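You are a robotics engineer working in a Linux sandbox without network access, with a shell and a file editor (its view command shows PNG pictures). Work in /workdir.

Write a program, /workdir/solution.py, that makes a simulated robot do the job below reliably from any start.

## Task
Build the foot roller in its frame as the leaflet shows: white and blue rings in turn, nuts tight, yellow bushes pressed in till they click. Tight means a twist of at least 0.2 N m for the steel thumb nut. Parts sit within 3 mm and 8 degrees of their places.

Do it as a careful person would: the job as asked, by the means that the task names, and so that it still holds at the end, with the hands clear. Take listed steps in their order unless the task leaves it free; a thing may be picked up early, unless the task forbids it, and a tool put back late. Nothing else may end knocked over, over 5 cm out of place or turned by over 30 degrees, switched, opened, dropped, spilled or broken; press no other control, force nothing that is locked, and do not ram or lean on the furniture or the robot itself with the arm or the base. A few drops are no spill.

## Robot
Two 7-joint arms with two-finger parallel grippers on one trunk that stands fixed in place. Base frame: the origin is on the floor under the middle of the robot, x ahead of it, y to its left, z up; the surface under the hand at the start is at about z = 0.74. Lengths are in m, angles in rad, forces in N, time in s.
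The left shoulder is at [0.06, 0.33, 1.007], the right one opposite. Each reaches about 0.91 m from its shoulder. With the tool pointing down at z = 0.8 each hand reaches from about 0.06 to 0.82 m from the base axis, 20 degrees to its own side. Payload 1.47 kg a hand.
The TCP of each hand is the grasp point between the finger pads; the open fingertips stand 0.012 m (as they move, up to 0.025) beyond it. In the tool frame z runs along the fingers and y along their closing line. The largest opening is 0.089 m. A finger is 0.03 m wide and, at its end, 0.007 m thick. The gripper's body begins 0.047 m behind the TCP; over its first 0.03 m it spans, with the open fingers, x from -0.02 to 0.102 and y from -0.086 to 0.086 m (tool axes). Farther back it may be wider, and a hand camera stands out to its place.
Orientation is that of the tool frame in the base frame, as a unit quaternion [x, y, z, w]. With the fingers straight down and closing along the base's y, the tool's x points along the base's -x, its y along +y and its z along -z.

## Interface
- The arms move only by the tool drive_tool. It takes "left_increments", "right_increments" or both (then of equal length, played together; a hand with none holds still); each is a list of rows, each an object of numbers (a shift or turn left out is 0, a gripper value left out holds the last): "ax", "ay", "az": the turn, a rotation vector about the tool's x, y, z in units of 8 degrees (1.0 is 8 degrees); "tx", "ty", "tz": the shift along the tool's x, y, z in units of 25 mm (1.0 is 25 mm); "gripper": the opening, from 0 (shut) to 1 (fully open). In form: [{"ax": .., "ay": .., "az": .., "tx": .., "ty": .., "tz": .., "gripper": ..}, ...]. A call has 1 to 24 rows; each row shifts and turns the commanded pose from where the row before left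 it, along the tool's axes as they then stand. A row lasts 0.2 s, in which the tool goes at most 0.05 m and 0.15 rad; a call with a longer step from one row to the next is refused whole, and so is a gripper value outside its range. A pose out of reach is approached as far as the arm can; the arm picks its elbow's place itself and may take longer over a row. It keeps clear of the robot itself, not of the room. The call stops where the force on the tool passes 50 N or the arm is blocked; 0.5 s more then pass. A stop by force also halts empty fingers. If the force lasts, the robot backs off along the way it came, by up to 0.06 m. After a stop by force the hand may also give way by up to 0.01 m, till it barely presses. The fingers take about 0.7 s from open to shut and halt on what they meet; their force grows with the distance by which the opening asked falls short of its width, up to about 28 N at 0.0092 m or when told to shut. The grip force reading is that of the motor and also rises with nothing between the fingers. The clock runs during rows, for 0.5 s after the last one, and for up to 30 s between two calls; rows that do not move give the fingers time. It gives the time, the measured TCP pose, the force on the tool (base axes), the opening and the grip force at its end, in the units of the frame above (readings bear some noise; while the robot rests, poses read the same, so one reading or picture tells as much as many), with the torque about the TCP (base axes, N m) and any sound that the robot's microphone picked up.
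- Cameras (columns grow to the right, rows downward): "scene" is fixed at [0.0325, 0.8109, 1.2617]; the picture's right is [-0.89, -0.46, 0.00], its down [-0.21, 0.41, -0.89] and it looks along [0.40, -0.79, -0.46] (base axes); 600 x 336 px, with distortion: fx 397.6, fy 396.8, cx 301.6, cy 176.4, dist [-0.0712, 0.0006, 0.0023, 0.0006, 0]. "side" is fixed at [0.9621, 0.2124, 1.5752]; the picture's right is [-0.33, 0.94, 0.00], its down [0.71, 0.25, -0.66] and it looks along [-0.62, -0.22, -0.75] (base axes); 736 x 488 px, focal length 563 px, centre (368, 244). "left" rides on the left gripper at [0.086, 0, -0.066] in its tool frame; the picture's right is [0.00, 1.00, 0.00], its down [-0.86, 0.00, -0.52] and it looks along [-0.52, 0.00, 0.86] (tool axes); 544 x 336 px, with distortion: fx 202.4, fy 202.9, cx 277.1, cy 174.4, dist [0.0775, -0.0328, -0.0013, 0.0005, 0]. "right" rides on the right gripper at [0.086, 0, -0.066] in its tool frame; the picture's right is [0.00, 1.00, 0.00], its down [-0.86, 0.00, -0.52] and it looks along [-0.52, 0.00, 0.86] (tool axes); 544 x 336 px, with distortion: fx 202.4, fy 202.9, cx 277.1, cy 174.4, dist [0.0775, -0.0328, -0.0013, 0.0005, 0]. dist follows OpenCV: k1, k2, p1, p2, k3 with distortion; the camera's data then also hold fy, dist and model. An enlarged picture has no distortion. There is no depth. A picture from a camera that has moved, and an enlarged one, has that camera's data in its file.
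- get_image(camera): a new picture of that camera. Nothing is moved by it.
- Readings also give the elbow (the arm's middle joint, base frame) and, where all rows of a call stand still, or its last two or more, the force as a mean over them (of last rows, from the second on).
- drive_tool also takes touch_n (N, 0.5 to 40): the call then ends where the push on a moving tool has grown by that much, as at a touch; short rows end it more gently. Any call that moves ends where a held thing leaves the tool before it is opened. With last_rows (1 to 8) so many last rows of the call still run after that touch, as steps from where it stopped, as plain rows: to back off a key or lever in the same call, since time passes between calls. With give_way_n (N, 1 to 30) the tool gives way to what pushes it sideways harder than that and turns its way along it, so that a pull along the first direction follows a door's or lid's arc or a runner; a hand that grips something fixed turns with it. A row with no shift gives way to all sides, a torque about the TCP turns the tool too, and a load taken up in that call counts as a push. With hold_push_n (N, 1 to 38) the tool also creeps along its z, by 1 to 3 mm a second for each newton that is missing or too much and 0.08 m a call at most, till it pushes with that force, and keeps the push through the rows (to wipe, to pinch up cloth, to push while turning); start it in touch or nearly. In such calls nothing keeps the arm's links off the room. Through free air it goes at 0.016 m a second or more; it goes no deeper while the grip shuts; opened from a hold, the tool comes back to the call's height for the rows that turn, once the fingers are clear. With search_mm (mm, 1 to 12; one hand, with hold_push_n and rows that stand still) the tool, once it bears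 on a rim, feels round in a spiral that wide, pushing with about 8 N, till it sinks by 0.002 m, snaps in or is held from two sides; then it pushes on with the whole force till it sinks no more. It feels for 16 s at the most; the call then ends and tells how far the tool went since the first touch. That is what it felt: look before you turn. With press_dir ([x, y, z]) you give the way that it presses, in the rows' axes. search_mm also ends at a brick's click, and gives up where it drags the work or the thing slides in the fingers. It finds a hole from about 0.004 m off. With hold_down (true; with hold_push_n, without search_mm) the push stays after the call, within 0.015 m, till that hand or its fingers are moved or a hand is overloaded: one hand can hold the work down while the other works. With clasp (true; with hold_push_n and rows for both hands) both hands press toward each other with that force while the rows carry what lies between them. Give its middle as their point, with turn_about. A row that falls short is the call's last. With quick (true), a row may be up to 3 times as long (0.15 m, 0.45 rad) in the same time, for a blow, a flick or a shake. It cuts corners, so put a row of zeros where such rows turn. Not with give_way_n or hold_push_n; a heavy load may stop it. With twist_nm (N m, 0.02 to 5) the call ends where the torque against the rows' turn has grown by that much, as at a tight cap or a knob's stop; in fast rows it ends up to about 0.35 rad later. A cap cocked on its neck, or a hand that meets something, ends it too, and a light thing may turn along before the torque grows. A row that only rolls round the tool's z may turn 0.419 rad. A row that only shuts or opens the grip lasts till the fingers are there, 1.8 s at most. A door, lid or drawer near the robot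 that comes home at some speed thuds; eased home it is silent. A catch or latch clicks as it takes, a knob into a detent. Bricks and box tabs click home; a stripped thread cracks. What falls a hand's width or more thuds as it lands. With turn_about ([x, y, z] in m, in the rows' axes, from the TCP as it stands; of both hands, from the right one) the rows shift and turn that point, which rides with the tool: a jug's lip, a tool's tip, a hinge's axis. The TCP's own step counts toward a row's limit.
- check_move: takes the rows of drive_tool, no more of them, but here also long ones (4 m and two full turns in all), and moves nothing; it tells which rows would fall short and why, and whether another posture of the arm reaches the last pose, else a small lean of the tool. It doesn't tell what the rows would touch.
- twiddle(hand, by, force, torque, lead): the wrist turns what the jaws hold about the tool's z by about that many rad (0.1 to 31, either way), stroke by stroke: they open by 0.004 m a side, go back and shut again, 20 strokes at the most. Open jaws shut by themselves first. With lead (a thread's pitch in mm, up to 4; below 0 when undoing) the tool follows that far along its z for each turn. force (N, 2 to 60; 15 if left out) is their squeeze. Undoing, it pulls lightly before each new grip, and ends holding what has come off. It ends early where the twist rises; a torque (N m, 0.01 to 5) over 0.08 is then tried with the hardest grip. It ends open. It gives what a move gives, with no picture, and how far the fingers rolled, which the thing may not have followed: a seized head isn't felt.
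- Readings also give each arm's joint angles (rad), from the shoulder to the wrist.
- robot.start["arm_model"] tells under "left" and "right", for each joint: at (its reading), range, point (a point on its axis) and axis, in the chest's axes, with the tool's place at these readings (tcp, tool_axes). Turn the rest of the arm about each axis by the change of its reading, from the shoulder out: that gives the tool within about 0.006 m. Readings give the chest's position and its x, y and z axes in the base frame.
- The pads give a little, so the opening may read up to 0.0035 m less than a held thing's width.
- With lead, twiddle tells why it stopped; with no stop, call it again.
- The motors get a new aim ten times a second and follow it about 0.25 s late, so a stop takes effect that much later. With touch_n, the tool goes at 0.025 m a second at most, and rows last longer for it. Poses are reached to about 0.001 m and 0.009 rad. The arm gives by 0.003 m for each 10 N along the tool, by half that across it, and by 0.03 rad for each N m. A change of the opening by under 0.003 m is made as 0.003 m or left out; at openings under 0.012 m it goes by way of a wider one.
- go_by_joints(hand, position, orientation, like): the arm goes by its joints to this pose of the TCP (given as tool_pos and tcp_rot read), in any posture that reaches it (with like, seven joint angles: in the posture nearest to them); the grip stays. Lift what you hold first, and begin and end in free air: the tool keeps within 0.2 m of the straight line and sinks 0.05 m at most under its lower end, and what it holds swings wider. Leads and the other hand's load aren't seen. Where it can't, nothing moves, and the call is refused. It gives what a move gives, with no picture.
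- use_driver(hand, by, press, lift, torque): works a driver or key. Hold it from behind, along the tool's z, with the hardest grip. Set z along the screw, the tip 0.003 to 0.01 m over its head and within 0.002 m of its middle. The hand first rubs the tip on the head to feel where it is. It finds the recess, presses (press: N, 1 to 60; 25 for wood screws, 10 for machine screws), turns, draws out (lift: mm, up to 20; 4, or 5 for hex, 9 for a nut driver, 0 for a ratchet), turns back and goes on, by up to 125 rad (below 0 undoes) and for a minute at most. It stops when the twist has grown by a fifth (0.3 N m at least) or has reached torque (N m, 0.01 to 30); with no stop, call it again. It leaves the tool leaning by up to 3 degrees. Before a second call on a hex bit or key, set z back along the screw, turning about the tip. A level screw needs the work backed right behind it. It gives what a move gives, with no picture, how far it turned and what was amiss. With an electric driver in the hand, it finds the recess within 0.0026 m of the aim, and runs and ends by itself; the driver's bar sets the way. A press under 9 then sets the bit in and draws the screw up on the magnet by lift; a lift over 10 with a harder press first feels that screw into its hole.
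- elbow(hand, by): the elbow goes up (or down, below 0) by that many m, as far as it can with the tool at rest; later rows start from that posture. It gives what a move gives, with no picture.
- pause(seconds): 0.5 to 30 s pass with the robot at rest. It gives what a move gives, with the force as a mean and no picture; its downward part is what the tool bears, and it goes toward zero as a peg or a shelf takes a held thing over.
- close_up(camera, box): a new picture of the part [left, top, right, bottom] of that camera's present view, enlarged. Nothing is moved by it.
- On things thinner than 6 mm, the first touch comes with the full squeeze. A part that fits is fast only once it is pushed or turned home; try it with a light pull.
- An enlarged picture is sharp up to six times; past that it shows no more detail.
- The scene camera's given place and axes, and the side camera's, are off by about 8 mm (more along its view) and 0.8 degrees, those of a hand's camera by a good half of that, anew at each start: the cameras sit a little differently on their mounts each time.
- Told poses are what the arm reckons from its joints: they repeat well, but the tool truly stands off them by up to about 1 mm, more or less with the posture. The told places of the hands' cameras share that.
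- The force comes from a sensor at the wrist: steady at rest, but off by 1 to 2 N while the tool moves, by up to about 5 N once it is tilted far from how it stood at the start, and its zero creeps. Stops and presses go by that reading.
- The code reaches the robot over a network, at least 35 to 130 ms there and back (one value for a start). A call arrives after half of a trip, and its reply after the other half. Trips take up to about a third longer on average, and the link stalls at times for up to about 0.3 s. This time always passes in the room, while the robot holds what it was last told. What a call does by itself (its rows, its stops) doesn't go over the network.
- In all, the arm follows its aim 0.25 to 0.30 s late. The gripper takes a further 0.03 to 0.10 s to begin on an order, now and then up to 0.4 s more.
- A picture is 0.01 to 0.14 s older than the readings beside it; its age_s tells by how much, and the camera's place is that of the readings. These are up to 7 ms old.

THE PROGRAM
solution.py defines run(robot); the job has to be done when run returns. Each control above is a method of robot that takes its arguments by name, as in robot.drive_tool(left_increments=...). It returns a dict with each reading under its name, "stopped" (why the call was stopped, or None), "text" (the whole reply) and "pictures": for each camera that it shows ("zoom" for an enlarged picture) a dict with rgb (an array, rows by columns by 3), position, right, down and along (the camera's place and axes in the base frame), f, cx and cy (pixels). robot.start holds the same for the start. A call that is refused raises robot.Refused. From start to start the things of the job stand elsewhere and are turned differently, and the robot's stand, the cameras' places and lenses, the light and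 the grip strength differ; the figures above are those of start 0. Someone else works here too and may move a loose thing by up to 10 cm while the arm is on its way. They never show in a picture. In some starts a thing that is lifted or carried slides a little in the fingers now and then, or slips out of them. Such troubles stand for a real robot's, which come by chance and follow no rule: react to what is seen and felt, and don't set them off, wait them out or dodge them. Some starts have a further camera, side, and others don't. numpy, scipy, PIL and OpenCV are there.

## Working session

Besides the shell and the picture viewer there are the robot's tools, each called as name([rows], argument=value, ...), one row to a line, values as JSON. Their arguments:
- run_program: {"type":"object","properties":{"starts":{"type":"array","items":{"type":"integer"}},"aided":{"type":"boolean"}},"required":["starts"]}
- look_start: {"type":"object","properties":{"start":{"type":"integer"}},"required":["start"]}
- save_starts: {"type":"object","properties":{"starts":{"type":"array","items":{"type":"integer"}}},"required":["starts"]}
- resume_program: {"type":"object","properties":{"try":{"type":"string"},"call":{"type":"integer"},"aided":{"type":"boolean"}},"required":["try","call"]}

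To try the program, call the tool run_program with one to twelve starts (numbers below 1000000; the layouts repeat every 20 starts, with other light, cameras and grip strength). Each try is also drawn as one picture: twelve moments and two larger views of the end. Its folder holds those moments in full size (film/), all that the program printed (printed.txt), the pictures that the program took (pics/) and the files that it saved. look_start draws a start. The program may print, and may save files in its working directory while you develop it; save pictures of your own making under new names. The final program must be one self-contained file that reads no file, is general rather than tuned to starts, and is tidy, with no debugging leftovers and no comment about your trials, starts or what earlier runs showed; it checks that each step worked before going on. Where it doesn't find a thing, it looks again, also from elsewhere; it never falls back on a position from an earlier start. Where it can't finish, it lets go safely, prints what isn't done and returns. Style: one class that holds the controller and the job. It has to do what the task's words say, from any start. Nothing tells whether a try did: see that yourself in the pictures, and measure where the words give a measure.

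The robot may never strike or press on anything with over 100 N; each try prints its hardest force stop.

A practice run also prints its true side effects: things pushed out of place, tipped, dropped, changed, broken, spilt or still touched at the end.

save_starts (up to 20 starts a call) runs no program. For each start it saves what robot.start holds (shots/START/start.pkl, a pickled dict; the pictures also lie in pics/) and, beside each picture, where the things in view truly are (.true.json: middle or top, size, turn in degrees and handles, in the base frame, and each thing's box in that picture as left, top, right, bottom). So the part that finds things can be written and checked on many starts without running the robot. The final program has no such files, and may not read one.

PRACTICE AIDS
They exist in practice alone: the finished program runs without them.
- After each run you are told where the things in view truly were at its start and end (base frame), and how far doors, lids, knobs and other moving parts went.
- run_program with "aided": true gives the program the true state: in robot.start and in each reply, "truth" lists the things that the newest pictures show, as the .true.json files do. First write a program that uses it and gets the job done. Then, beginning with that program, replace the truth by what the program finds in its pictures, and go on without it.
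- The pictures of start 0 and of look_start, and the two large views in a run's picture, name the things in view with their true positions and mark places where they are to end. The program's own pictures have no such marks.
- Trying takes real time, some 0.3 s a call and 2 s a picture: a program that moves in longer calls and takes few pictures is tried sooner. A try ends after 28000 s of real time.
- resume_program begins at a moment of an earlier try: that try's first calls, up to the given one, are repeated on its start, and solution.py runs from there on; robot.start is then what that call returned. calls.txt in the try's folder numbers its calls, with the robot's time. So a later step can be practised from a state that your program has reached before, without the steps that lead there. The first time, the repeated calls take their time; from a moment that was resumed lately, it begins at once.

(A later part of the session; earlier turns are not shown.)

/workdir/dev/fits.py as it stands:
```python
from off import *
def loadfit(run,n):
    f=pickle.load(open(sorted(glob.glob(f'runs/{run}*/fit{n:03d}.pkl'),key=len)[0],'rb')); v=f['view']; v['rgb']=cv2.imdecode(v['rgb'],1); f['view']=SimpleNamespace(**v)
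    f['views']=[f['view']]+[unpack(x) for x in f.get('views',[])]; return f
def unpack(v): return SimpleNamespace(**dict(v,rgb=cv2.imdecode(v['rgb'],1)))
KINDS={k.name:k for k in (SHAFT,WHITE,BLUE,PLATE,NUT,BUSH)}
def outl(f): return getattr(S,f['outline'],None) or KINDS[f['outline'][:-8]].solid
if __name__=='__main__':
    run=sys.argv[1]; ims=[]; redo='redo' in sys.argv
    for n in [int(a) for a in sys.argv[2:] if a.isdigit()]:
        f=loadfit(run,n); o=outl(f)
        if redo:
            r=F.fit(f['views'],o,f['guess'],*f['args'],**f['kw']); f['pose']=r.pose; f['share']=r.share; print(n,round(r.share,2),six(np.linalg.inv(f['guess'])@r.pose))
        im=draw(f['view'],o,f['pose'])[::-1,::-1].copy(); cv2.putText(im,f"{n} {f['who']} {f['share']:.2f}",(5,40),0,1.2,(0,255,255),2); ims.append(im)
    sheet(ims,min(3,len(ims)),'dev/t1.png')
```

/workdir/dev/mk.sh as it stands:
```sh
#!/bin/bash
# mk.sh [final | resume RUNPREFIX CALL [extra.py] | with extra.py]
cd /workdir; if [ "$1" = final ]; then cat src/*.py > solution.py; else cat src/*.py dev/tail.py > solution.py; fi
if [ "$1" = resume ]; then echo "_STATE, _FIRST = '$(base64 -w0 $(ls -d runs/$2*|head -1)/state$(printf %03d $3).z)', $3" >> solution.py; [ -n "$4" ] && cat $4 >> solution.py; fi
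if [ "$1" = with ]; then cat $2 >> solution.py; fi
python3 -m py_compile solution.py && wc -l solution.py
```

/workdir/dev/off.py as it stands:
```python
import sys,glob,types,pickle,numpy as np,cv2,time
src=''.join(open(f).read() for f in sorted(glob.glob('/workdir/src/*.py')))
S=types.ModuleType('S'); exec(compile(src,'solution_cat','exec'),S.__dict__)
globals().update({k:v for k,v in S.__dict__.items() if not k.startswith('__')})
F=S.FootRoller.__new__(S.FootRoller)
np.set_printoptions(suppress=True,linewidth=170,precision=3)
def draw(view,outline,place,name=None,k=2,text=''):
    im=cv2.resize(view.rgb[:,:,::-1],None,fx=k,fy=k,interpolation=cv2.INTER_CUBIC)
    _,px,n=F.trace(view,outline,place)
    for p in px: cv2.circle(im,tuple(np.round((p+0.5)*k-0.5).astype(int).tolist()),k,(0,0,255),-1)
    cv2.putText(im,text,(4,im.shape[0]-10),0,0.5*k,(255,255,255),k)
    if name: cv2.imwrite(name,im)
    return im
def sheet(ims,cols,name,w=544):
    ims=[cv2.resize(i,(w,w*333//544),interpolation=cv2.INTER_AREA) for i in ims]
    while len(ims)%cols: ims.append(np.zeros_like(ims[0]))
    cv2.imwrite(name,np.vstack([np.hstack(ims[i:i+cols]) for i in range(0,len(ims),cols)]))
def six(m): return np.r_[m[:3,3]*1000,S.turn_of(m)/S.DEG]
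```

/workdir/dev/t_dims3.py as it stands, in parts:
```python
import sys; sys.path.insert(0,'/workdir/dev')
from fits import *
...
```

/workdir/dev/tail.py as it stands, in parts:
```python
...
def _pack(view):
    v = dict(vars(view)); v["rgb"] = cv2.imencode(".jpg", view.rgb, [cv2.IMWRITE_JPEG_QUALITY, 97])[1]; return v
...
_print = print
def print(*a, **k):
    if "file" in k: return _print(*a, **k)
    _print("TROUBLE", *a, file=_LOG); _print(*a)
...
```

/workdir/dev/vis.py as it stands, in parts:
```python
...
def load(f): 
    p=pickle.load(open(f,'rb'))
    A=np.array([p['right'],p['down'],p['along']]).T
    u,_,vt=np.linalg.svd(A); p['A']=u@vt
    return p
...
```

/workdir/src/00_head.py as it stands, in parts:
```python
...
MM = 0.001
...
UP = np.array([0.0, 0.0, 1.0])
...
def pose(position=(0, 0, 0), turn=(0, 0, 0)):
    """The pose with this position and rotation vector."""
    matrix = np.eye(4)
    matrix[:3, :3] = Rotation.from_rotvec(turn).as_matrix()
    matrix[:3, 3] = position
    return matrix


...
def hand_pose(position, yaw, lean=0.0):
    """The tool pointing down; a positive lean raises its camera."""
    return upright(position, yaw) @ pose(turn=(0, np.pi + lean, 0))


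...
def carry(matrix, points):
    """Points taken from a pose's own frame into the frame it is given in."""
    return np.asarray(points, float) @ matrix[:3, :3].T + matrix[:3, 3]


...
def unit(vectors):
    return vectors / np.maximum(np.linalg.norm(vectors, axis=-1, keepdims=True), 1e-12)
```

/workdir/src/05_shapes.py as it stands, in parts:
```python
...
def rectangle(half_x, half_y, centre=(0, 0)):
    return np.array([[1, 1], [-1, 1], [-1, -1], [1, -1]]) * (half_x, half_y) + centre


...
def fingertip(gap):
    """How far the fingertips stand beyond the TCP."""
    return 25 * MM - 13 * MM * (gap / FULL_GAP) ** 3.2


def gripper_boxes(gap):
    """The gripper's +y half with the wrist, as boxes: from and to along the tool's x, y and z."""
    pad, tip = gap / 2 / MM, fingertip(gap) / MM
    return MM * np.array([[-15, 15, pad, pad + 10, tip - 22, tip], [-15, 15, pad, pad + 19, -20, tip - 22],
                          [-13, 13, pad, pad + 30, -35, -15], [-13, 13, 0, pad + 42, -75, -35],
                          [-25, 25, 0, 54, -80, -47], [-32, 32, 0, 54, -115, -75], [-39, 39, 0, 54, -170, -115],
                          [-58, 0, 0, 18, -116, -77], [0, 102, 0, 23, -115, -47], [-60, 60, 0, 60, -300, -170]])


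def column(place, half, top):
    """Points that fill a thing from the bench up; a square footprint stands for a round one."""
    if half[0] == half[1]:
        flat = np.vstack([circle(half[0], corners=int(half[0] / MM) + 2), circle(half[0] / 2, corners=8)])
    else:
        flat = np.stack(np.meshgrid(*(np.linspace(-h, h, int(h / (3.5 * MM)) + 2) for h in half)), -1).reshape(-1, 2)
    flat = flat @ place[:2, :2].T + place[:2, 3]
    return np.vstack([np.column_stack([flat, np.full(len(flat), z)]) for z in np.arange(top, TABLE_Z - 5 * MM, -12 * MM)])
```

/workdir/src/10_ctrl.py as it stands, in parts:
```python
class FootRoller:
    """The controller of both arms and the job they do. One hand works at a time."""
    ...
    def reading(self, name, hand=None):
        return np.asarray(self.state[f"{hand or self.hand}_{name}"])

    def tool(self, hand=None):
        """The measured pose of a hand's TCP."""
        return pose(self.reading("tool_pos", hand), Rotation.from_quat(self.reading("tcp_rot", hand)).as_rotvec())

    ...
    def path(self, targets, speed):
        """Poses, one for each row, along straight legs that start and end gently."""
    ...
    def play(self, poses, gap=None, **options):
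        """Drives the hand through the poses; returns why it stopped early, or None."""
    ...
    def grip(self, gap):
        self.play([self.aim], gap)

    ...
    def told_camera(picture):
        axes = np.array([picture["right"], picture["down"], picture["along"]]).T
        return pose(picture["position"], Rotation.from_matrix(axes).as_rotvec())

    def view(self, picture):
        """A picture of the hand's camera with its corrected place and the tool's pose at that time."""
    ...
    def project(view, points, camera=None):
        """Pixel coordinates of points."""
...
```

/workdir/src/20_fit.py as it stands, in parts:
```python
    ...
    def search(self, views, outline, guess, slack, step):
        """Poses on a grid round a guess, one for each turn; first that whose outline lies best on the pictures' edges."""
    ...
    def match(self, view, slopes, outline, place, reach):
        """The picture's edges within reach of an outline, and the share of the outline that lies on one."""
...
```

```bash
cd /workdir; grep -n -B4 -A3 -i -E "passed 50|passes 50|50 N|force limit" runs/030_start103/log.txt | cut -c1-420 | head -30; echo; sed -n '/ADD 15/,/ADD 16/p' runs/030_start102/log.txt | grep -v "^ things" | tail -28 | cut -c1-150,200-420
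```

```text
439-  #398 drive r t1039 r3  p[505.4, 71.7, 918.9] F[-0.5, 0.1, 0.4] M[0.0, -0.06, 0.0] g36.7 q[0.6, 0.5, 0.2, 1.5, -0.1, 1.1, -0.8] 
440-  #399 drive r t1040 r3  p[506.4, 72.1, 922.9] F[-0.6, 0.4, 0.4] M[-0.04, -0.09, 0.01] g36.7 q[0.6, 0.5, 0.2, 1.5, -0.1, 1.1, -0.8] 
441-  #400 drive r t1042 r4  p[505.9, 70.7, 923.1] F[-0.6, 0.2, 0.4] M[-0.01, -0.08, 0.0] g12.7 q[0.6, 0.5, 0.2, 1.5, -0.1, 1.1, -0.8] 
442-  #401 drive r t1044 r6 {'touch_n': 4} p[506.0, 71.0, 911.7] F[-1.0, 0.0, 3.8] M[-0.08, -0.05, 0.01] g12.7 q[0.6, 0.5, 0.2, 1.6, -0.1, 1.1, -0.8] 
443:  #402 drive r t1045 r10 {'hold_push_n': 36} p[507.6, 71.7, 910.6] F[-1.3, -1.6, 4.0] M[-0.04, -0.02, 0.0] g12.7 q[0.6, 0.5, 0.2, 1.5, -0.1, 1.1, -0.8] heard: snap | stops so far: 1, the hardest at 50 N | stopped in row 7 (right hand): the force on the tool passed its limit at 50 N (the readings are from after the stop); the commanded pose is now the measured one
444:  #403 drive r t1047 r6  p[504.9, 71.1, 979.0] F[-0.8, 0.4, 0.4] M[-0.05, -0.1, 0.0] g36.7 q[0.6, 0.4, 0.2, 1.4, -0.1, 1.3, -0.8] stops so far: 1, the hardest at 50 N
445- fit91 on_spindle bush 0.83 d[-0.9, 0.2, 0.3, 0.1, -0.2, -0.0] at[505.7, 71.7, 885.2]
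446:  #405 drive r t1052 r18  p[329.2, -520.0, 1027.5] F[-0.7, 0.2, 0.6] M[-0.02, -0.1, 0.0] g36.7 q[-0.1, -0.6, -0.4, 2.3, -0.2, 1.3, -1.1] stops so far: 1, the hardest at 50 N

  #336 drive r t965 r16  p[590.8, -293.7, 804.7] F[0.7, -0.2, 0.6] M[0.04, 0.09, 0.01] g37.2 q[0.1, 0.4, -0.1, 2.0, 0.0, 0.7, -0.5] 
 fit82 close_on bush 0.98 d[1.0, -0.2, -0.3, 0.0, 0.0, 0.0] at[590.2, -293.6, 757.8]
  #338 drive r t966 r1  p[590.2, -293.2, 789.1] F[0.7, -0.4, 0.4] M[0.05, 0.08, 0.02] g37.2 q[0.1, 0.5, -0.1, 2.0, 0.0, 0.7, -0.5] 
  #339 drive r t968 r6 {'touch_n': 6} p[590.1, -293.2, 774.5] F[0.6, 0.0, 0.7] M[-0.01, 0.08, 0.02] g37.2 q[0.1, 0.5, -0.1, 2.0, 0.0, 0.7, -0.5] 
  #340 drive r t969 r1  p[590.0, -293.2, 774.4] F[0.5, 0.0, 0.5] M[0.01, 0.07, 0.02] g24.8 q[0.1, 0.5, -0.1, 2.0, 0.0, 0.7, -0.5] 
  #341 drive r t970 r6  p[590.1, -293.6, 809.9] F[0.7, -0.2, 0.5] M[0.03, 0.08, 0.02] g24.8 q[0.1, 0.4, -0.1, 2.0, 0.0, 0.8, -0.5] 
  #342 drive r t973 r10  p[547.1, 12.8, 810.5] F[0.8, -0.4, 0.3] M[0.06, 0.11, 0.0] g24.8 q[0.4, 0.6, 0.2, 1.7, -0.2, 0.9, -0.9] 
  #343 drive r t977 r14  p[453.0, 28.8, 933.0] F[0.6, -0.2, 0.6] M[0.03, 0.08, 0.02] g24.8 q[0.5, 0.2, 0.3, 1.8, -0.1, 1.1, -0.8] 
 fit83 check_held bush 0.90 d[1.2, -0.2, -0.5, -0.2, -0.1, 0.0] at[452.9, 27.7, 916.2]
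  #345 drive r t978 r3  p[455.7, 31.4, 933.0] F[0.7, -0.2, 0.4] M[0.02, 0.08, 0.01] g24.8 q[0.5, 0.3, 0.3, 1.8, -0.1, 1.1, -0.8] 
  #346 drive r t980 r11 {'touch_n': 10} p[456.5, 32.8, 924.5] F[0.8, 0.0, 3.2] M[0.06, 0.1, 0.02] g24.8 q[0.5, 0.3, 0.3, 1.8, -0.1, 1.0, -0.8] stoppednged by as much as was asked; the commanded pose now lies on the row's line, as far along as the tool got
  #347 drive r t997 r2 {'hold_push_n': 10, 'search_mm': 4} p[457.4, 32.0, 924.1] F[0.1, 0.7, 8.2] M[-0.01, 0.11, 0.01] g24.8 q[0.5, 0.3, 0.3, 1.9, -0. touch: [0.0006, -0.0007, -0.0004]
TROUBLE Trying again: the yellow bush did not go in.
  #348 drive r t999 r5  p[456.8, 30.5, 958.4] F[0.5, -0.2, 0.4] M[0.03, 0.07, 0.01] g24.8 q[0.5, 0.2, 0.3, 1.8, -0.1, 1.1, -0.8] 
  #349 drive r t1000 r4  p[455.3, 30.9, 932.3] F[0.6, -0.2, 0.6] M[0.04, 0.09, 0.01] g24.8 q[0.5, 0.3, 0.3, 1.8, -0.1, 1.1, -0.8] 
 fit84 check_held bush 0.75 d[-0.6, -0.1, 1.1, 0.2, -0.3, -0.0] at[455.1, 30.3, 916.7]
  #351 drive r t1002 r3  p[455.1, 30.4, 931.9] F[0.7, -0.1, 0.4] M[0.01, 0.09, 0.02] g24.8 q[0.5, 0.3, 0.3, 1.8, -0.1, 1.1, -0.8] 
  #352 drive r t1004 r11 {'touch_n': 10} p[456.1, 31.0, 922.0] F[0.7, 0.1, 0.4] M[-0.02, 0.08, 0.01] g24.8 q[0.5, 0.3, 0.3, 1.9, -0.1, 1.0, -0.8] stopchanged by as much as was asked; the commanded pose now lies on the row's line, as far along as the tool got
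  #353 drive r t1008 r2 {'hold_push_n': 10, 'search_mm': 4} p[455.2, 31.3, 908.6] F[0.4, -0.3, 1.2] M[0.03, 0.09, 0.02] g24.8 q[0.5, 0.3, 0.3, 1.9, -0t touch: [-0.0009, -0.0001, -0.0124] | stopped in row 2 (right hand): it sank and bears again, or is held from two sides; the commanded pose is now the measured one
  #354 drive r t1008 r1  p[455.2, 31.3, 908.6] F[0.6, 0.0, 0.6] M[0.0, 0.08, 0.02] g36.8 q[0.5, 0.3, 0.3, 1.9, -0.1, 1.0, -0.8] 
  #355 drive r t1010 r3  p[455.6, 31.4, 928.5] F[0.5, -0.2, 0.4] M[0.04, 0.06, 0.02] g36.8 q[0.5, 0.3, 0.3, 1.9, -0.1, 1.0, -0.8] 
  #356 drive r t1011 r4  p[454.9, 30.1, 926.0] F[0.7, -0.1, 0.4] M[0.02, 0.09, 0.01] g12.7 q[0.5, 0.3, 0.3, 1.8, -0.1, 1.0, -0.8] 
  #357 drive r t1013 r6 {'touch_n': 4} p[455.1, 30.5, 911.8] F[0.7, -0.2, 0.7] M[0.05, 0.1, 0.01] g12.7 q[0.5, 0.3, 0.3, 1.9, -0.1, 1.0, -0.8] 
  #358 drive r t1016 r10 {'hold_push_n': 36} p[456.0, 31.3, 910.7] F[-8.4, -10.8, 33.4] M[-0.41, 0.52, 0.02] g9.7 q[0.5, 0.3, 0.3, 1.9, -0.1, 1.0, -0.
  #359 drive r t1018 r6  p[454.8, 29.4, 958.8] F[0.5, -0.1, 0.7] M[0.02, 0.07, 0.02] g37.2 q[0.5, 0.2, 0.3, 1.8, -0.1, 1.1, -0.8] 
  #360 drive r t1019 r3  p[454.7, 29.7, 982.3] F[0.6, 0.1, 0.7] M[-0.02, 0.09, 0.01] g37.2 q[0.5, 0.2, 0.3, 1.7, -0.1, 1.2, -0.8] 
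 fit85 on_spindle bush 0.87 d[0.8, 0.2, -0.5, 0.1, 0.2, 0.0] at[455.1, 29.3, 886.6]
ADD 16 yellow bush -30 call 361
```

```bash
cd /workdir; python3 - <<'E'
import glob,re
for f in sorted(glob.glob('runs/0[12]*/log.txt')+glob.glob('runs/030*/log.txt')):
    run=f.split('/')[1]
    if int(run[:3])<17 or run[:3] in ('020','021','022','025','026','027','028'): continue
    L=open(f).read().split('\n')
    for i,l in enumerate(L):
        if 'left the tool' in l and 'injected' not in l and L[i+1].startswith('TROUBLE'):
            m=re.match(r'  #(\d+) \w+ ([lr]) t(\d+) r(\d+).*? p(\[.*?\])',l)
            print(run,m[1],'z',eval(m[5])[2],'rows',m[4],re.search(r'row \d+',l)[0],'thud' in l,re.search(r'the ([\w ]+) has',L[i+1])[1] if 'has' in L[i+1] else L[i+1])
E
```

```text
017_start0 328 z 803.7 rows 14 row 13 False TROUBLE the right arm stopped in row 13 (right hand): the held thing left the tool; the commanded pose is now the measured one
017_start1 302 z 800.5 rows 6 row 6 False TROUBLE the left arm stopped in row 6 (left hand): the held thing left the tool; the commanded pose is now the measured one
017_start1 375 z 939.5 rows 14 row 7 True TROUBLE the right arm stopped in row 7 (right hand): the held thing left the tool; the commanded pose is now the measured one
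017_start1 395 z 803.5 rows 10 row 7 False TROUBLE the right arm stopped in row 7 (right hand): the held thing left the tool; the commanded pose is now the measured one
017_start11 244 z 940.5 rows 14 row 11 True TROUBLE the right arm stopped in row 11 (right hand): the held thing left the tool; the commanded pose is now the measured one
017_start11 406 z 807.6 rows 14 row 13 False TROUBLE the right arm stopped in row 13 (right hand): the held thing left the tool; the commanded pose is now the measured one
017_start6 346 z 806.7 rows 11 row 8 False TROUBLE the left arm stopped in row 8 (left hand): the held thing left the tool; the commanded pose is now the measured one
019_start12 233 z 801.0 rows 13 row 11 False white ring
019_start19 246 z 803.9 rows 14 row 5 False blue ring
019_start19 287 z 940.2 rows 14 row 11 False white ring
019_start19 348 z 803.6 rows 13 row 7 False thumb nut
019_start19 388 z 804.7 rows 12 row 4 False thumb nut
019_start8 235 z 803.5 rows 13 row 13 False blue ring
023_start22 123 z 804.5 rows 6 row 6 False blue ring
023_start30 147 z 941.0 rows 16 row 11 True white ring
023_start30 237 z 804.2 rows 7 row 5 False blue ring
023_start30 291 z 801.5 rows 12 row 12 False white ring
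023_start30 379 z 799.2 rows 6 row 5 False top plate
023_start37 385 z 806.4 rows 6 row 6 False thumb nut
024_start33 327 z 804.4 rows 10 row 6 False thumb nut
024_start56 208 z 940.0 rows 14 row 10 False blue ring
024_start59 302 z 804.4 rows 13 row 4 False thumb nut
029_start0 243 z 804.5 rows 10 row 10 False blue ring
029_start1 124 z 939.5 rows 14 row 8 True white ring
029_start4 303 z 799.9 rows 10 row 10 False top plate
030_start104 296 z 939.7 rows 16 row 7 True top plate
030_start104 331 z 804.4 rows 6 row 6 False thumb nut
030_start104 423 z 937.6 rows 14 row 6 True yellow bush
030_start106 204 z 802.8 rows 11 row 11 False blue ring
030_start106 294 z 801.2 rows 10 row 8 False white ring
030_start106 330 z 800.4 rows 6 row 6 False white ring
030_start106 422 z 803.2 rows 6 row 5 False thumb nut
030_start107 285 z 801.5 rows 17 row 8 False top plate
030_start107 339 z 802.5 rows 15 row 11 False thumb nut
030_start111 214 z 931.3 rows 14 row 6 False white ring
```

```bash
cd /workdir; cat > dev/xg.py <<'E'
def run(robot):
    job = FootRoller(robot)
    cam = job.told_camera(robot.start["pictures"]["scene"])
    along = cam[:3, 2]; spot = cam[:3, 3] + 0.72 * along - 0.04 * UP
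    sight = unit(spot + 0.06 * UP - cam[:3, 3])
    for tag, roll in (("f", 0.0), ("s", np.pi / 2)):
        target = hand_pose(spot, np.arctan2(sight[1], sight[0]), np.arcsin(sight[2])) @ pose(turn=roll * UP)
        st = robot.go_by_joints(hand="left", position=target[:3, 3].tolist(), orientation=Rotation.from_matrix(target[:3, :3]).as_quat().tolist())
        job.state = st; job.aim = job.tool()
        for gap in ((89, 61, 49, 37, 13, 0) if tag == "f" else (37,)):
            job.grip(gap * MM); job.play([job.aim] * 3)
            job.mount_error["left"] = np.eye(4)
            lens = job.view(robot.start["pictures"]["scene"])
            c = job.project(lens, carry(job.tool(), (0, 0, -0.06)))
            pic = robot.close_up(camera="scene", box=[int(c[0] - 100), int(c[1] - 56), int(c[0] + 100), int(c[1] + 56)])["pictures"]["zoom"]
            v = job.view(pic)
            _pk.dump(dict(view=_pack(v), gap=float(job.reading("finger_gap"))), open(f"g{tag}{gap:02d}.pkl", "wb"))
    _print({k: [(j.get("range")) for j in v["joints"]] if "joints" in v else list(v) for k, v in robot.start["arm_model"].items() if isinstance(v, dict)})
E
dev/mk.sh with dev/xg.py
```

```text
1476 solution.py
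```

run_program(starts=[0], aided=true)

```text
start 0: the program ran to its end; ended at 22 s after 23 calls; force stops 0; side effects: none; picture: runs/031_start0/film.png
truly, at the start (base frame, m): hexagon shaft middle [0.275, -0.015, 0.815], turned -90.0 degrees; knobbed ring middle [0.488, -0.132, 0.749], turned -122.0 degrees; ribbed ring middle [0.243, -0.406, 0.749], turned -174.0 degrees; knobbed ring middle [0.508, 0.088, 0.749], turned 133.0 degrees; ribbed ring middle [0.204, -0.029, 0.749], turned -101.0 degrees; knobbed ring middle [0.531, 0.363, 0.749], turned 121.0 degrees; hexagon shaft middle [0.275, -0.085, 0.815], turned -90.0 degrees; ribbed ring middle [0.307, -0.364, 0.749], turned 50.0 degrees; knobbed ring middle [0.247, 0.103, 0.749], turned 70.0 degrees; ribbed ring middle [0.442, -0.216, 0.749], turned -68.0 degrees; knobbed ring middle [0.527, 0.181, 0.749], turned 70.0 degrees; ribbed ring middle [0.296, -0.216, 0.749], turned -44.0 degrees; side plate middle [0.356, 0.314, 0.745], turned -97.0 degrees; flanged bush middle [0.415, 0.149, 0.748], turned 54.0 degrees; steel thumb nut middle [0.525, -0.267, 0.747], turned -94.0 degrees; flanged bush middle [0.384, -0.241, 0.748], turned -35.0 degrees
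truly, at the end (base frame, m): hexagon shaft middle [0.275, -0.015, 0.815], turned -90.0 degrees; knobbed ring middle [0.488, -0.132, 0.749], turned -122.0 degrees; ribbed ring middle [0.243, -0.406, 0.749], turned -174.0 degrees; knobbed ring middle [0.508, 0.088, 0.749], turned 133.0 degrees; ribbed ring middle [0.204, -0.029, 0.749], turned -101.0 degrees; knobbed ring middle [0.531, 0.363, 0.749], turned 121.0 degrees; hexagon shaft middle [0.275, -0.085, 0.815], turned -90.0 degrees; ribbed ring middle [0.307, -0.364, 0.749], turned 50.0 degrees; knobbed ring middle [0.247, 0.103, 0.749], turned 70.0 degrees; ribbed ring middle [0.442, -0.216, 0.749], turned -68.0 degrees; knobbed ring middle [0.527, 0.181, 0.749], turned 70.0 degrees; ribbed ring middle [0.296, -0.216, 0.749], turned -44.0 degrees; side plate middle [0.356, 0.314, 0.745], turned -97.0 degrees; flanged bush middle [0.415, 0.149, 0.748], turned 54.0 degrees; steel thumb nut middle [0.525, -0.267, 0.747], turned -94.0 degrees; flanged bush middle [0.384, -0.241, 0.748], turned -35.0 degrees
{'left': ['at', 'range', 'point', 'axis', 'slides', 'tcp', 'tool_axes'], 'right': ['at', 'range', 'point', 'axis', 'slides', 'tcp', 'tool_axes']}
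```

```bash
cd /workdir; cat > dev/gdraw.py <<'E'
import sys; sys.path.insert(0,'/workdir/dev')
from fits import *
ims=[]
for n in ('f89','f61','f49','f37','f13','s37'):
    d=pickle.load(open(f'runs/031_start0/g{n}.pkl','rb')); v=unpack(d['view']); K=3  # px per mm
    u,z=np.meshgrid(np.arange(-110,110,1/K),np.arange(-130,40,1/K))
    P=np.stack([0*u,u,z],-1) if n[0]=='f' else np.stack([u,0*u,z],-1)
    px=F.project(v,carry(v.tool,P*MM)).astype(np.float32)
    im=cv2.remap(v.rgb[:,:,::-1],px,None,cv2.INTER_CUBIC); im=(255*(im/255.)**0.6).astype(np.uint8)
    off=np.array(eval(sys.argv[1])) if len(sys.argv)>1 else np.zeros(2)
    for b in gripper_boxes(d['gap'])/MM:
        for s in ((1,-1) if n[0]=='f' else (1,)):
            lo,hi=(b[2:4] if n[0]=='f' else b[0:2])*s
            cv2.rectangle(im,(int((lo+110+off[0])*K),int((b[4]+130+off[1])*K)),(int((hi+110+off[0])*K),int((b[5]+130+off[1])*K)),(0,0,255),1)
    cv2.putText(im,f"{n} {d['gap']*1000:.1f}",(5,25),0,0.8,(0,255,255),2); ims.append(im)
cv2.imwrite('dev/t1.png',np.vstack([np.hstack(ims[i:i+3]) for i in (0,3)]))
print(np.round(pickle.load(open(glob.glob('shots/*/start.pkl')[0],'rb'))['arm_model']['left']['range'],2).tolist())
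E
python3 dev/gdraw.py
```

```text
[[-3.05, 3.05], [-2.02, 2.06], [-3.05, 3.05], [-0.05, 3.16], [-3.05, 3.05], [-1.66, 3.11], [-3.05, 3.05]]
```

View /workdir/dev/t1.png

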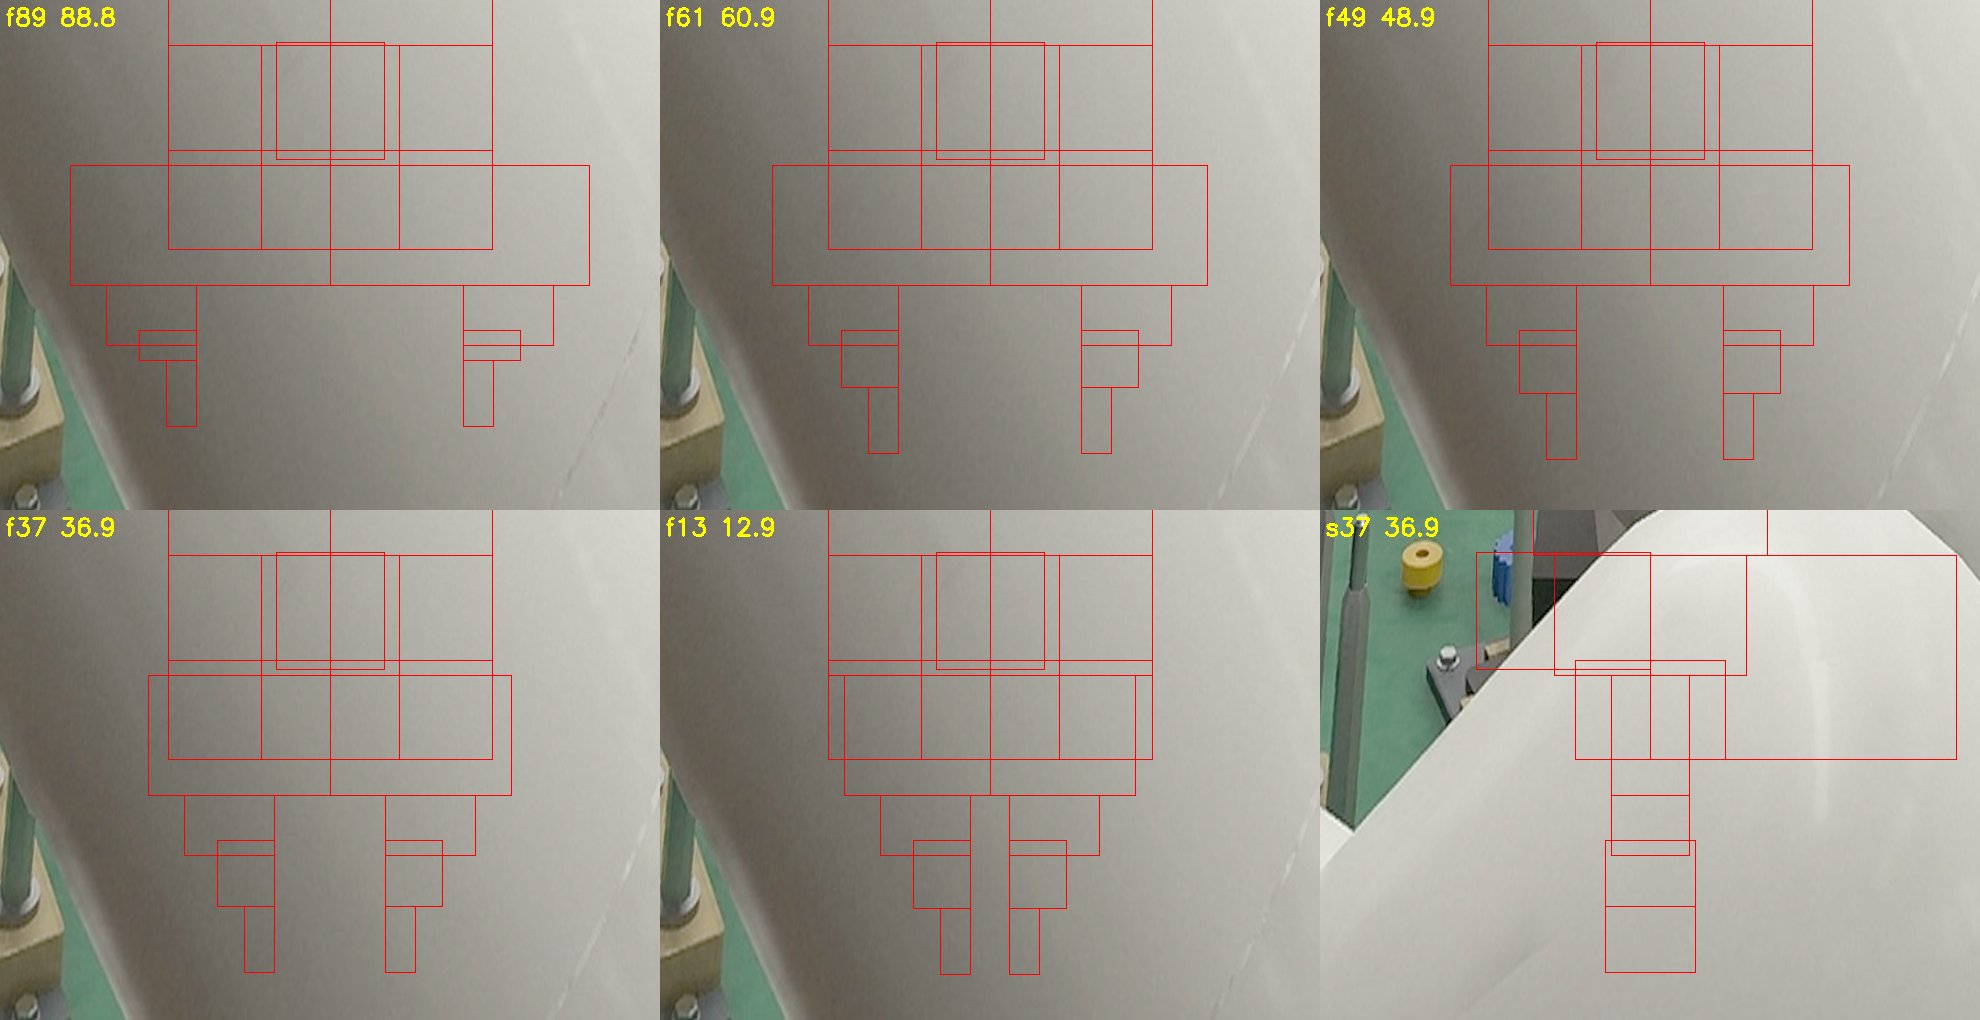

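```bash
cd /workdir; sed -i -e 's/"scene"/"side"/g' -e 's/0.72 \* along - 0.04 \* UP/0.68 * along - 0.04 * UP/' -e 's/hand_pose(spot, np.arctan2(sight\[1\], sight\[0\]), np.arcsin(sight\[2\]))/hand_pose(spot, np.arctan2(sight[1], sight[0]), -np.arcsin(sight[2]))/' -e 's/c\[0\] - 100/c[0] - 117/;s/c\[0\] + 100/c[0] + 117/;s/c\[1\] - 56/c[1] - 78/;s/c\[1\] + 56/c[1] + 78/' -e '$d' dev/xg.py; dev/mk.sh with dev/xg.py; sed -i 's/031_start0/032_start0/' dev/gdraw.py
```

```text
1475 solution.py
```

run_program(starts=[0], aided=true)

```text
start 0: the program ran to its end; ended at 23 s after 23 calls; force stops 0; side effects: none; picture: runs/032_start0/film.png
truly, at the start (base frame, m): hexagon shaft middle [0.275, -0.015, 0.815], turned -90.0 degrees; knobbed ring middle [0.488, -0.132, 0.749], turned -122.0 degrees; ribbed ring middle [0.243, -0.406, 0.749], turned -174.0 degrees; knobbed ring middle [0.508, 0.088, 0.749], turned 133.0 degrees; ribbed ring middle [0.204, -0.029, 0.749], turned -101.0 degrees; knobbed ring middle [0.531, 0.363, 0.749], turned 121.0 degrees; hexagon shaft middle [0.275, -0.085, 0.815], turned -90.0 degrees; ribbed ring middle [0.307, -0.364, 0.749], turned 50.0 degrees; knobbed ring middle [0.247, 0.103, 0.749], turned 70.0 degrees; ribbed ring middle [0.442, -0.216, 0.749], turned -68.0 degrees; knobbed ring middle [0.527, 0.181, 0.749], turned 70.0 degrees; ribbed ring middle [0.296, -0.216, 0.749], turned -44.0 degrees; side plate middle [0.356, 0.314, 0.745], turned -97.0 degrees; flanged bush middle [0.415, 0.149, 0.748], turned 54.0 degrees; steel thumb nut middle [0.525, -0.267, 0.747], turned -94.0 degrees; flanged bush middle [0.384, -0.241, 0.748], turned -35.0 degrees
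truly, at the end (base frame, m): hexagon shaft middle [0.275, -0.015, 0.815], turned -90.0 degrees; knobbed ring middle [0.488, -0.132, 0.749], turned -122.0 degrees; ribbed ring middle [0.243, -0.406, 0.749], turned -174.0 degrees; knobbed ring middle [0.508, 0.088, 0.749], turned 133.0 degrees; ribbed ring middle [0.204, -0.029, 0.749], turned -101.0 degrees; knobbed ring middle [0.531, 0.363, 0.749], turned 121.0 degrees; hexagon shaft middle [0.275, -0.085, 0.815], turned -90.0 degrees; ribbed ring middle [0.307, -0.364, 0.749], turned 50.0 degrees; knobbed ring middle [0.247, 0.103, 0.749], turned 70.0 degrees; ribbed ring middle [0.442, -0.216, 0.749], turned -68.0 degrees; knobbed ring middle [0.527, 0.181, 0.749], turned 70.0 degrees; ribbed ring middle [0.296, -0.216, 0.749], turned -44.0 degrees; side plate middle [0.356, 0.314, 0.745], turned -97.0 degrees; flanged bush middle [0.415, 0.149, 0.748], turned 54.0 degrees; steel thumb nut middle [0.525, -0.267, 0.747], turned -94.0 degrees; flanged bush middle [0.384, -0.241, 0.748], turned -35.0 degrees
```

```bash
cd /workdir; python3 dev/gdraw.py
```

```text
[[-3.05, 3.05], [-2.02, 2.06], [-3.05, 3.05], [-0.05, 3.16], [-3.05, 3.05], [-1.66, 3.11], [-3.05, 3.05]]
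```

View /workdir/dev/t1.png

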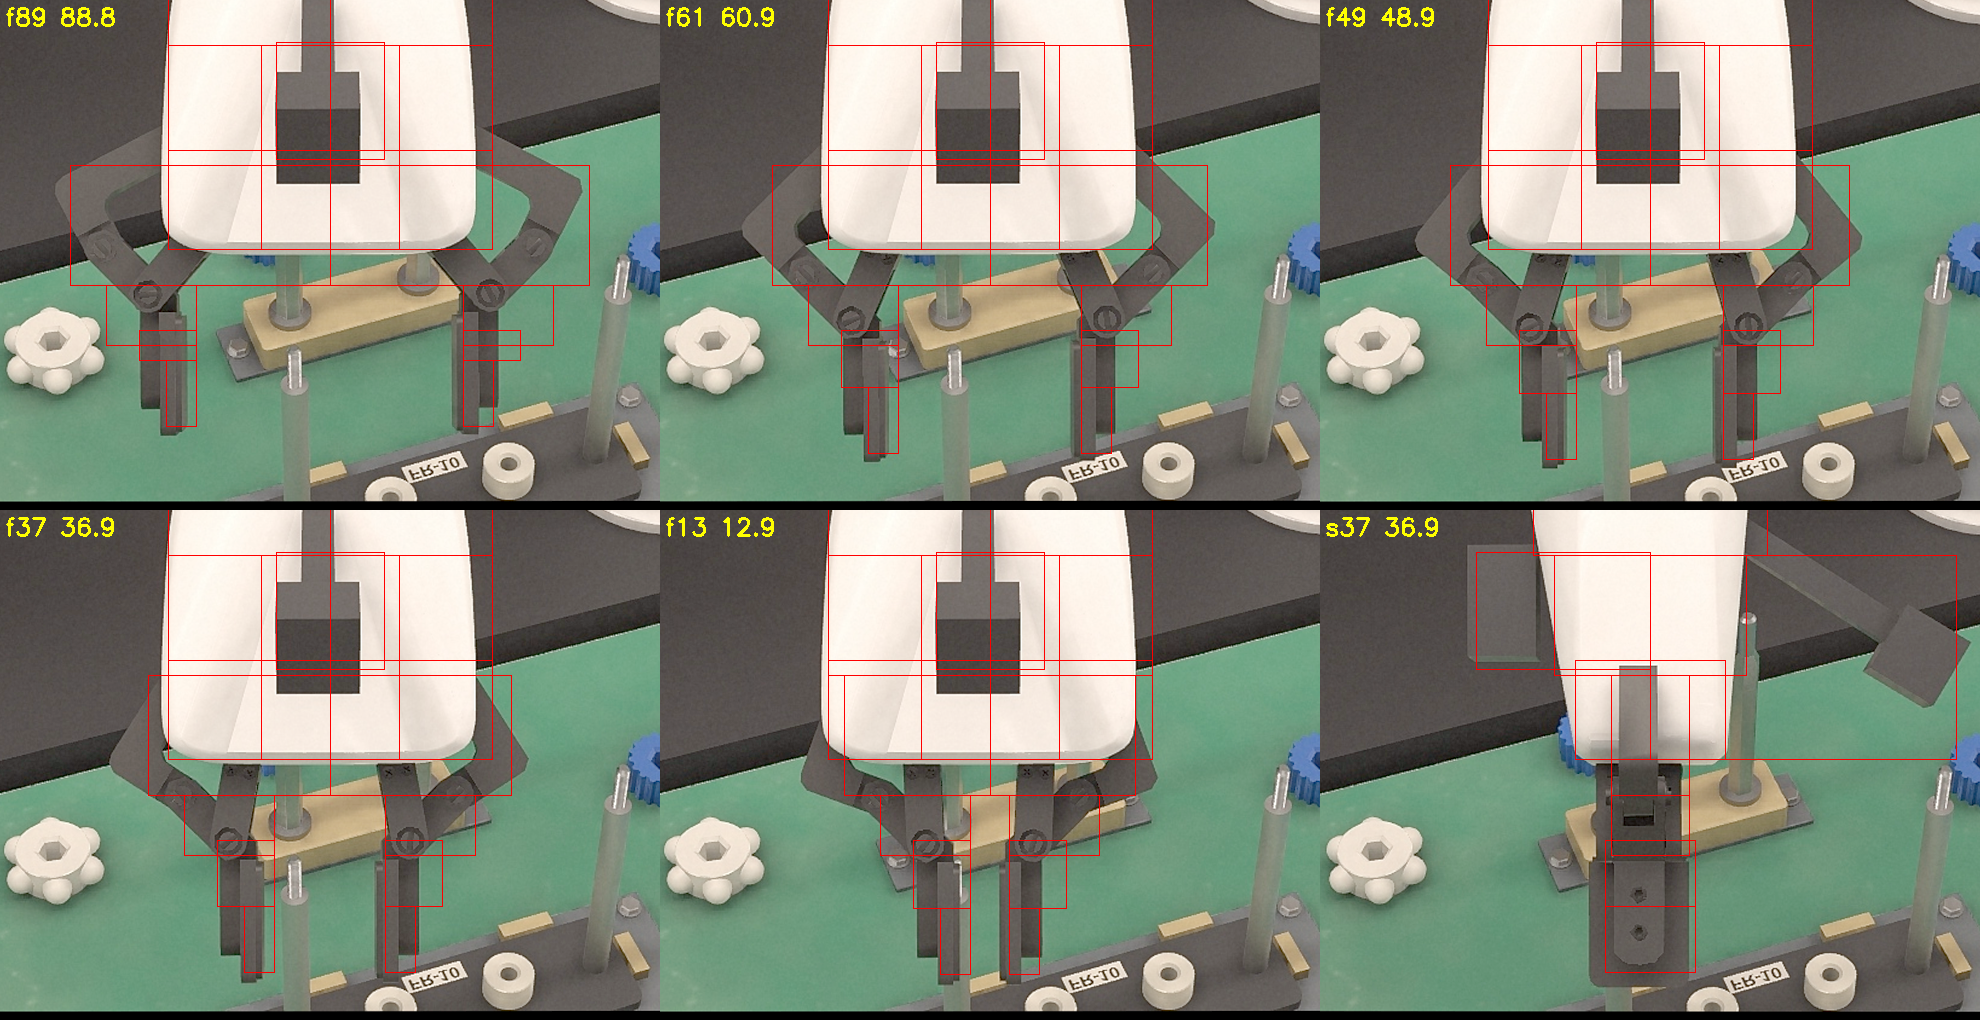

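```bash
cd /workdir; python3 - <<'E'
import sys; sys.path.insert(0,'/workdir/dev'); from ed import *
cut('05_shapes.py','def gripper_boxes','def column','''def gripper_boxes(gap):
    """The gripper's +y half with the wrist, as boxes: from and to along the tool's x, y and z."""
    pad, tip = gap / 2 / MM, fingertip(gap) / MM
    finger = [[-15, 15, pad, pad + 8, tip - 41, tip], [-9, 9, pad, pad + 14, tip - 41, tip - 8],
              [-14, 14, pad, pad + 16, -47, tip - 41]]
    link = np.linspace((pad + 14, tip - 42), (55 + 0.76 * pad, -38 - 0.58 * pad), 5)
    return MM * np.array(finger + [[-9, 9, pad, out, -85, front] for out, front in zip(link[1:, 0], link[:-1, 1])] + [
        [-25, 25, 0, 54, -80, -47], [-32, 32, 0, 54, -115, -75], [-39, 39, 0, 54, -170, -115],
        [-58, 0, 0, 18, -116, -77], [0, 110, 0, 18, -115, -63], [-60, 60, 0, 60, -300, -170]])


''')
E
grep -n -A3 "def column" src/05_shapes.py | head; python3 dev/gdraw.py "(-4,2)"
```

```text
172:def column(place, half, top):
173-    """Points that fill a thing from the bench up; a square footprint stands for a round one."""
174-    if half[0] == half[1]:
175-        flat = np.vstack([circle(half[0], corners=int(half[0] / MM) + 2), circle(half[0] / 2, corners=8)])
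[[-3.05, 3.05], [-2.02, 2.06], [-3.05, 3.05], [-0.05, 3.16], [-3.05, 3.05], [-1.66, 3.11], [-3.05, 3.05]]
```

View /workdir/dev/t1.png

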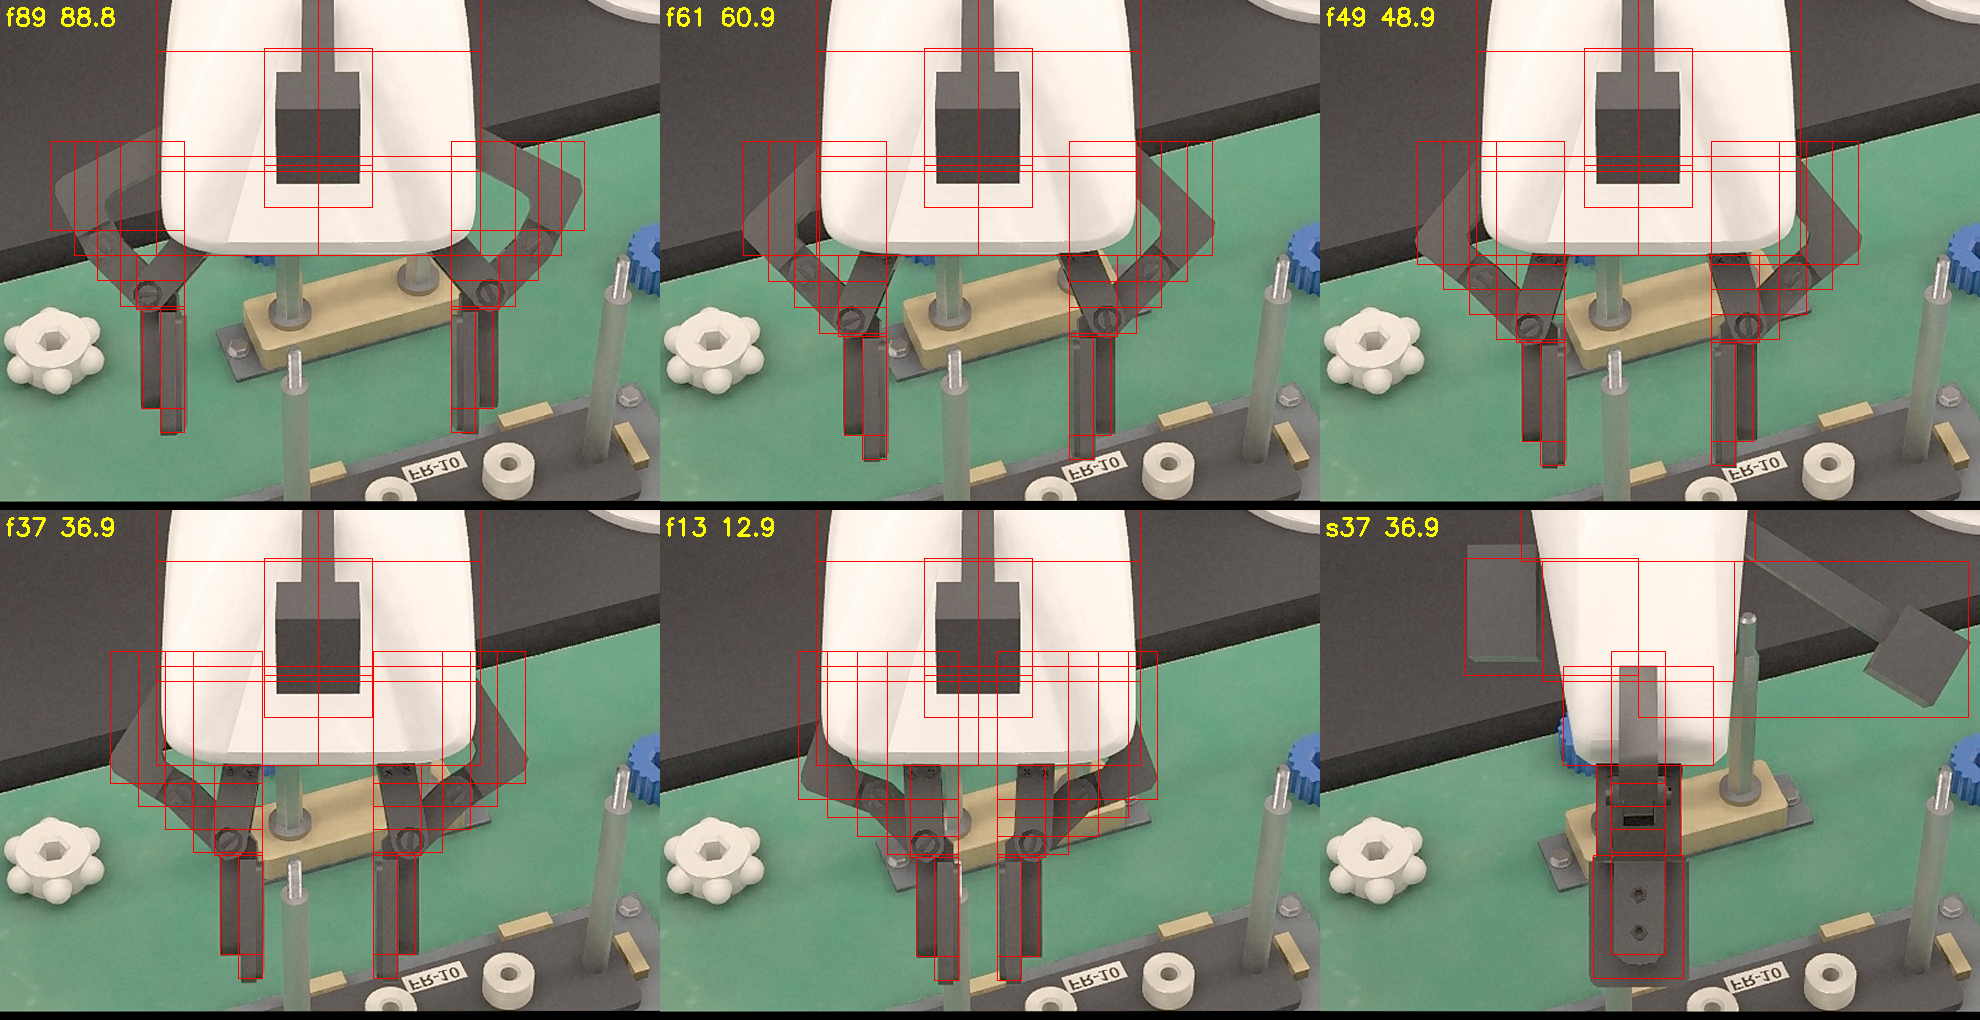

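```bash
cd /workdir; sed -i 's/\[-25, 25, 0, 54, -80, -47\], \[-32, 32, 0, 54, -115, -75\]/[-25, 28, 0, 54, -80, -47], [-32, 33, 0, 54, -115, -75]/' src/05_shapes.py; python3 - <<'E'
import sys; sys.path.insert(0,'/workdir/dev')
from fits import *
import json
ims=[]
for s,p in ((0,(0.323,-0.007)),(2,(0.372,0.115)),(3,(0.475,0.274)),(4,(0.615,-0.003)),(5,(0.586,0.075))):
    best=[]
    fs=[f for f in sorted(glob.glob(f'runs/029_start{s}/pics/*.json')) if 'zoom' not in f][-25:]
    for f in fs:
        j=json.load(open(f)); d=np.array([*p,0.745])-j['position']; best.append((np.linalg.norm(d)+0.5*(1-unit(d)@j['along']),f))
    im=cv2.imread(min(best)[1][:-4]+'png'); ims.append(im)
sheet(ims,3,'dev/t1.png',640)
E
```

```text
(no output)
```

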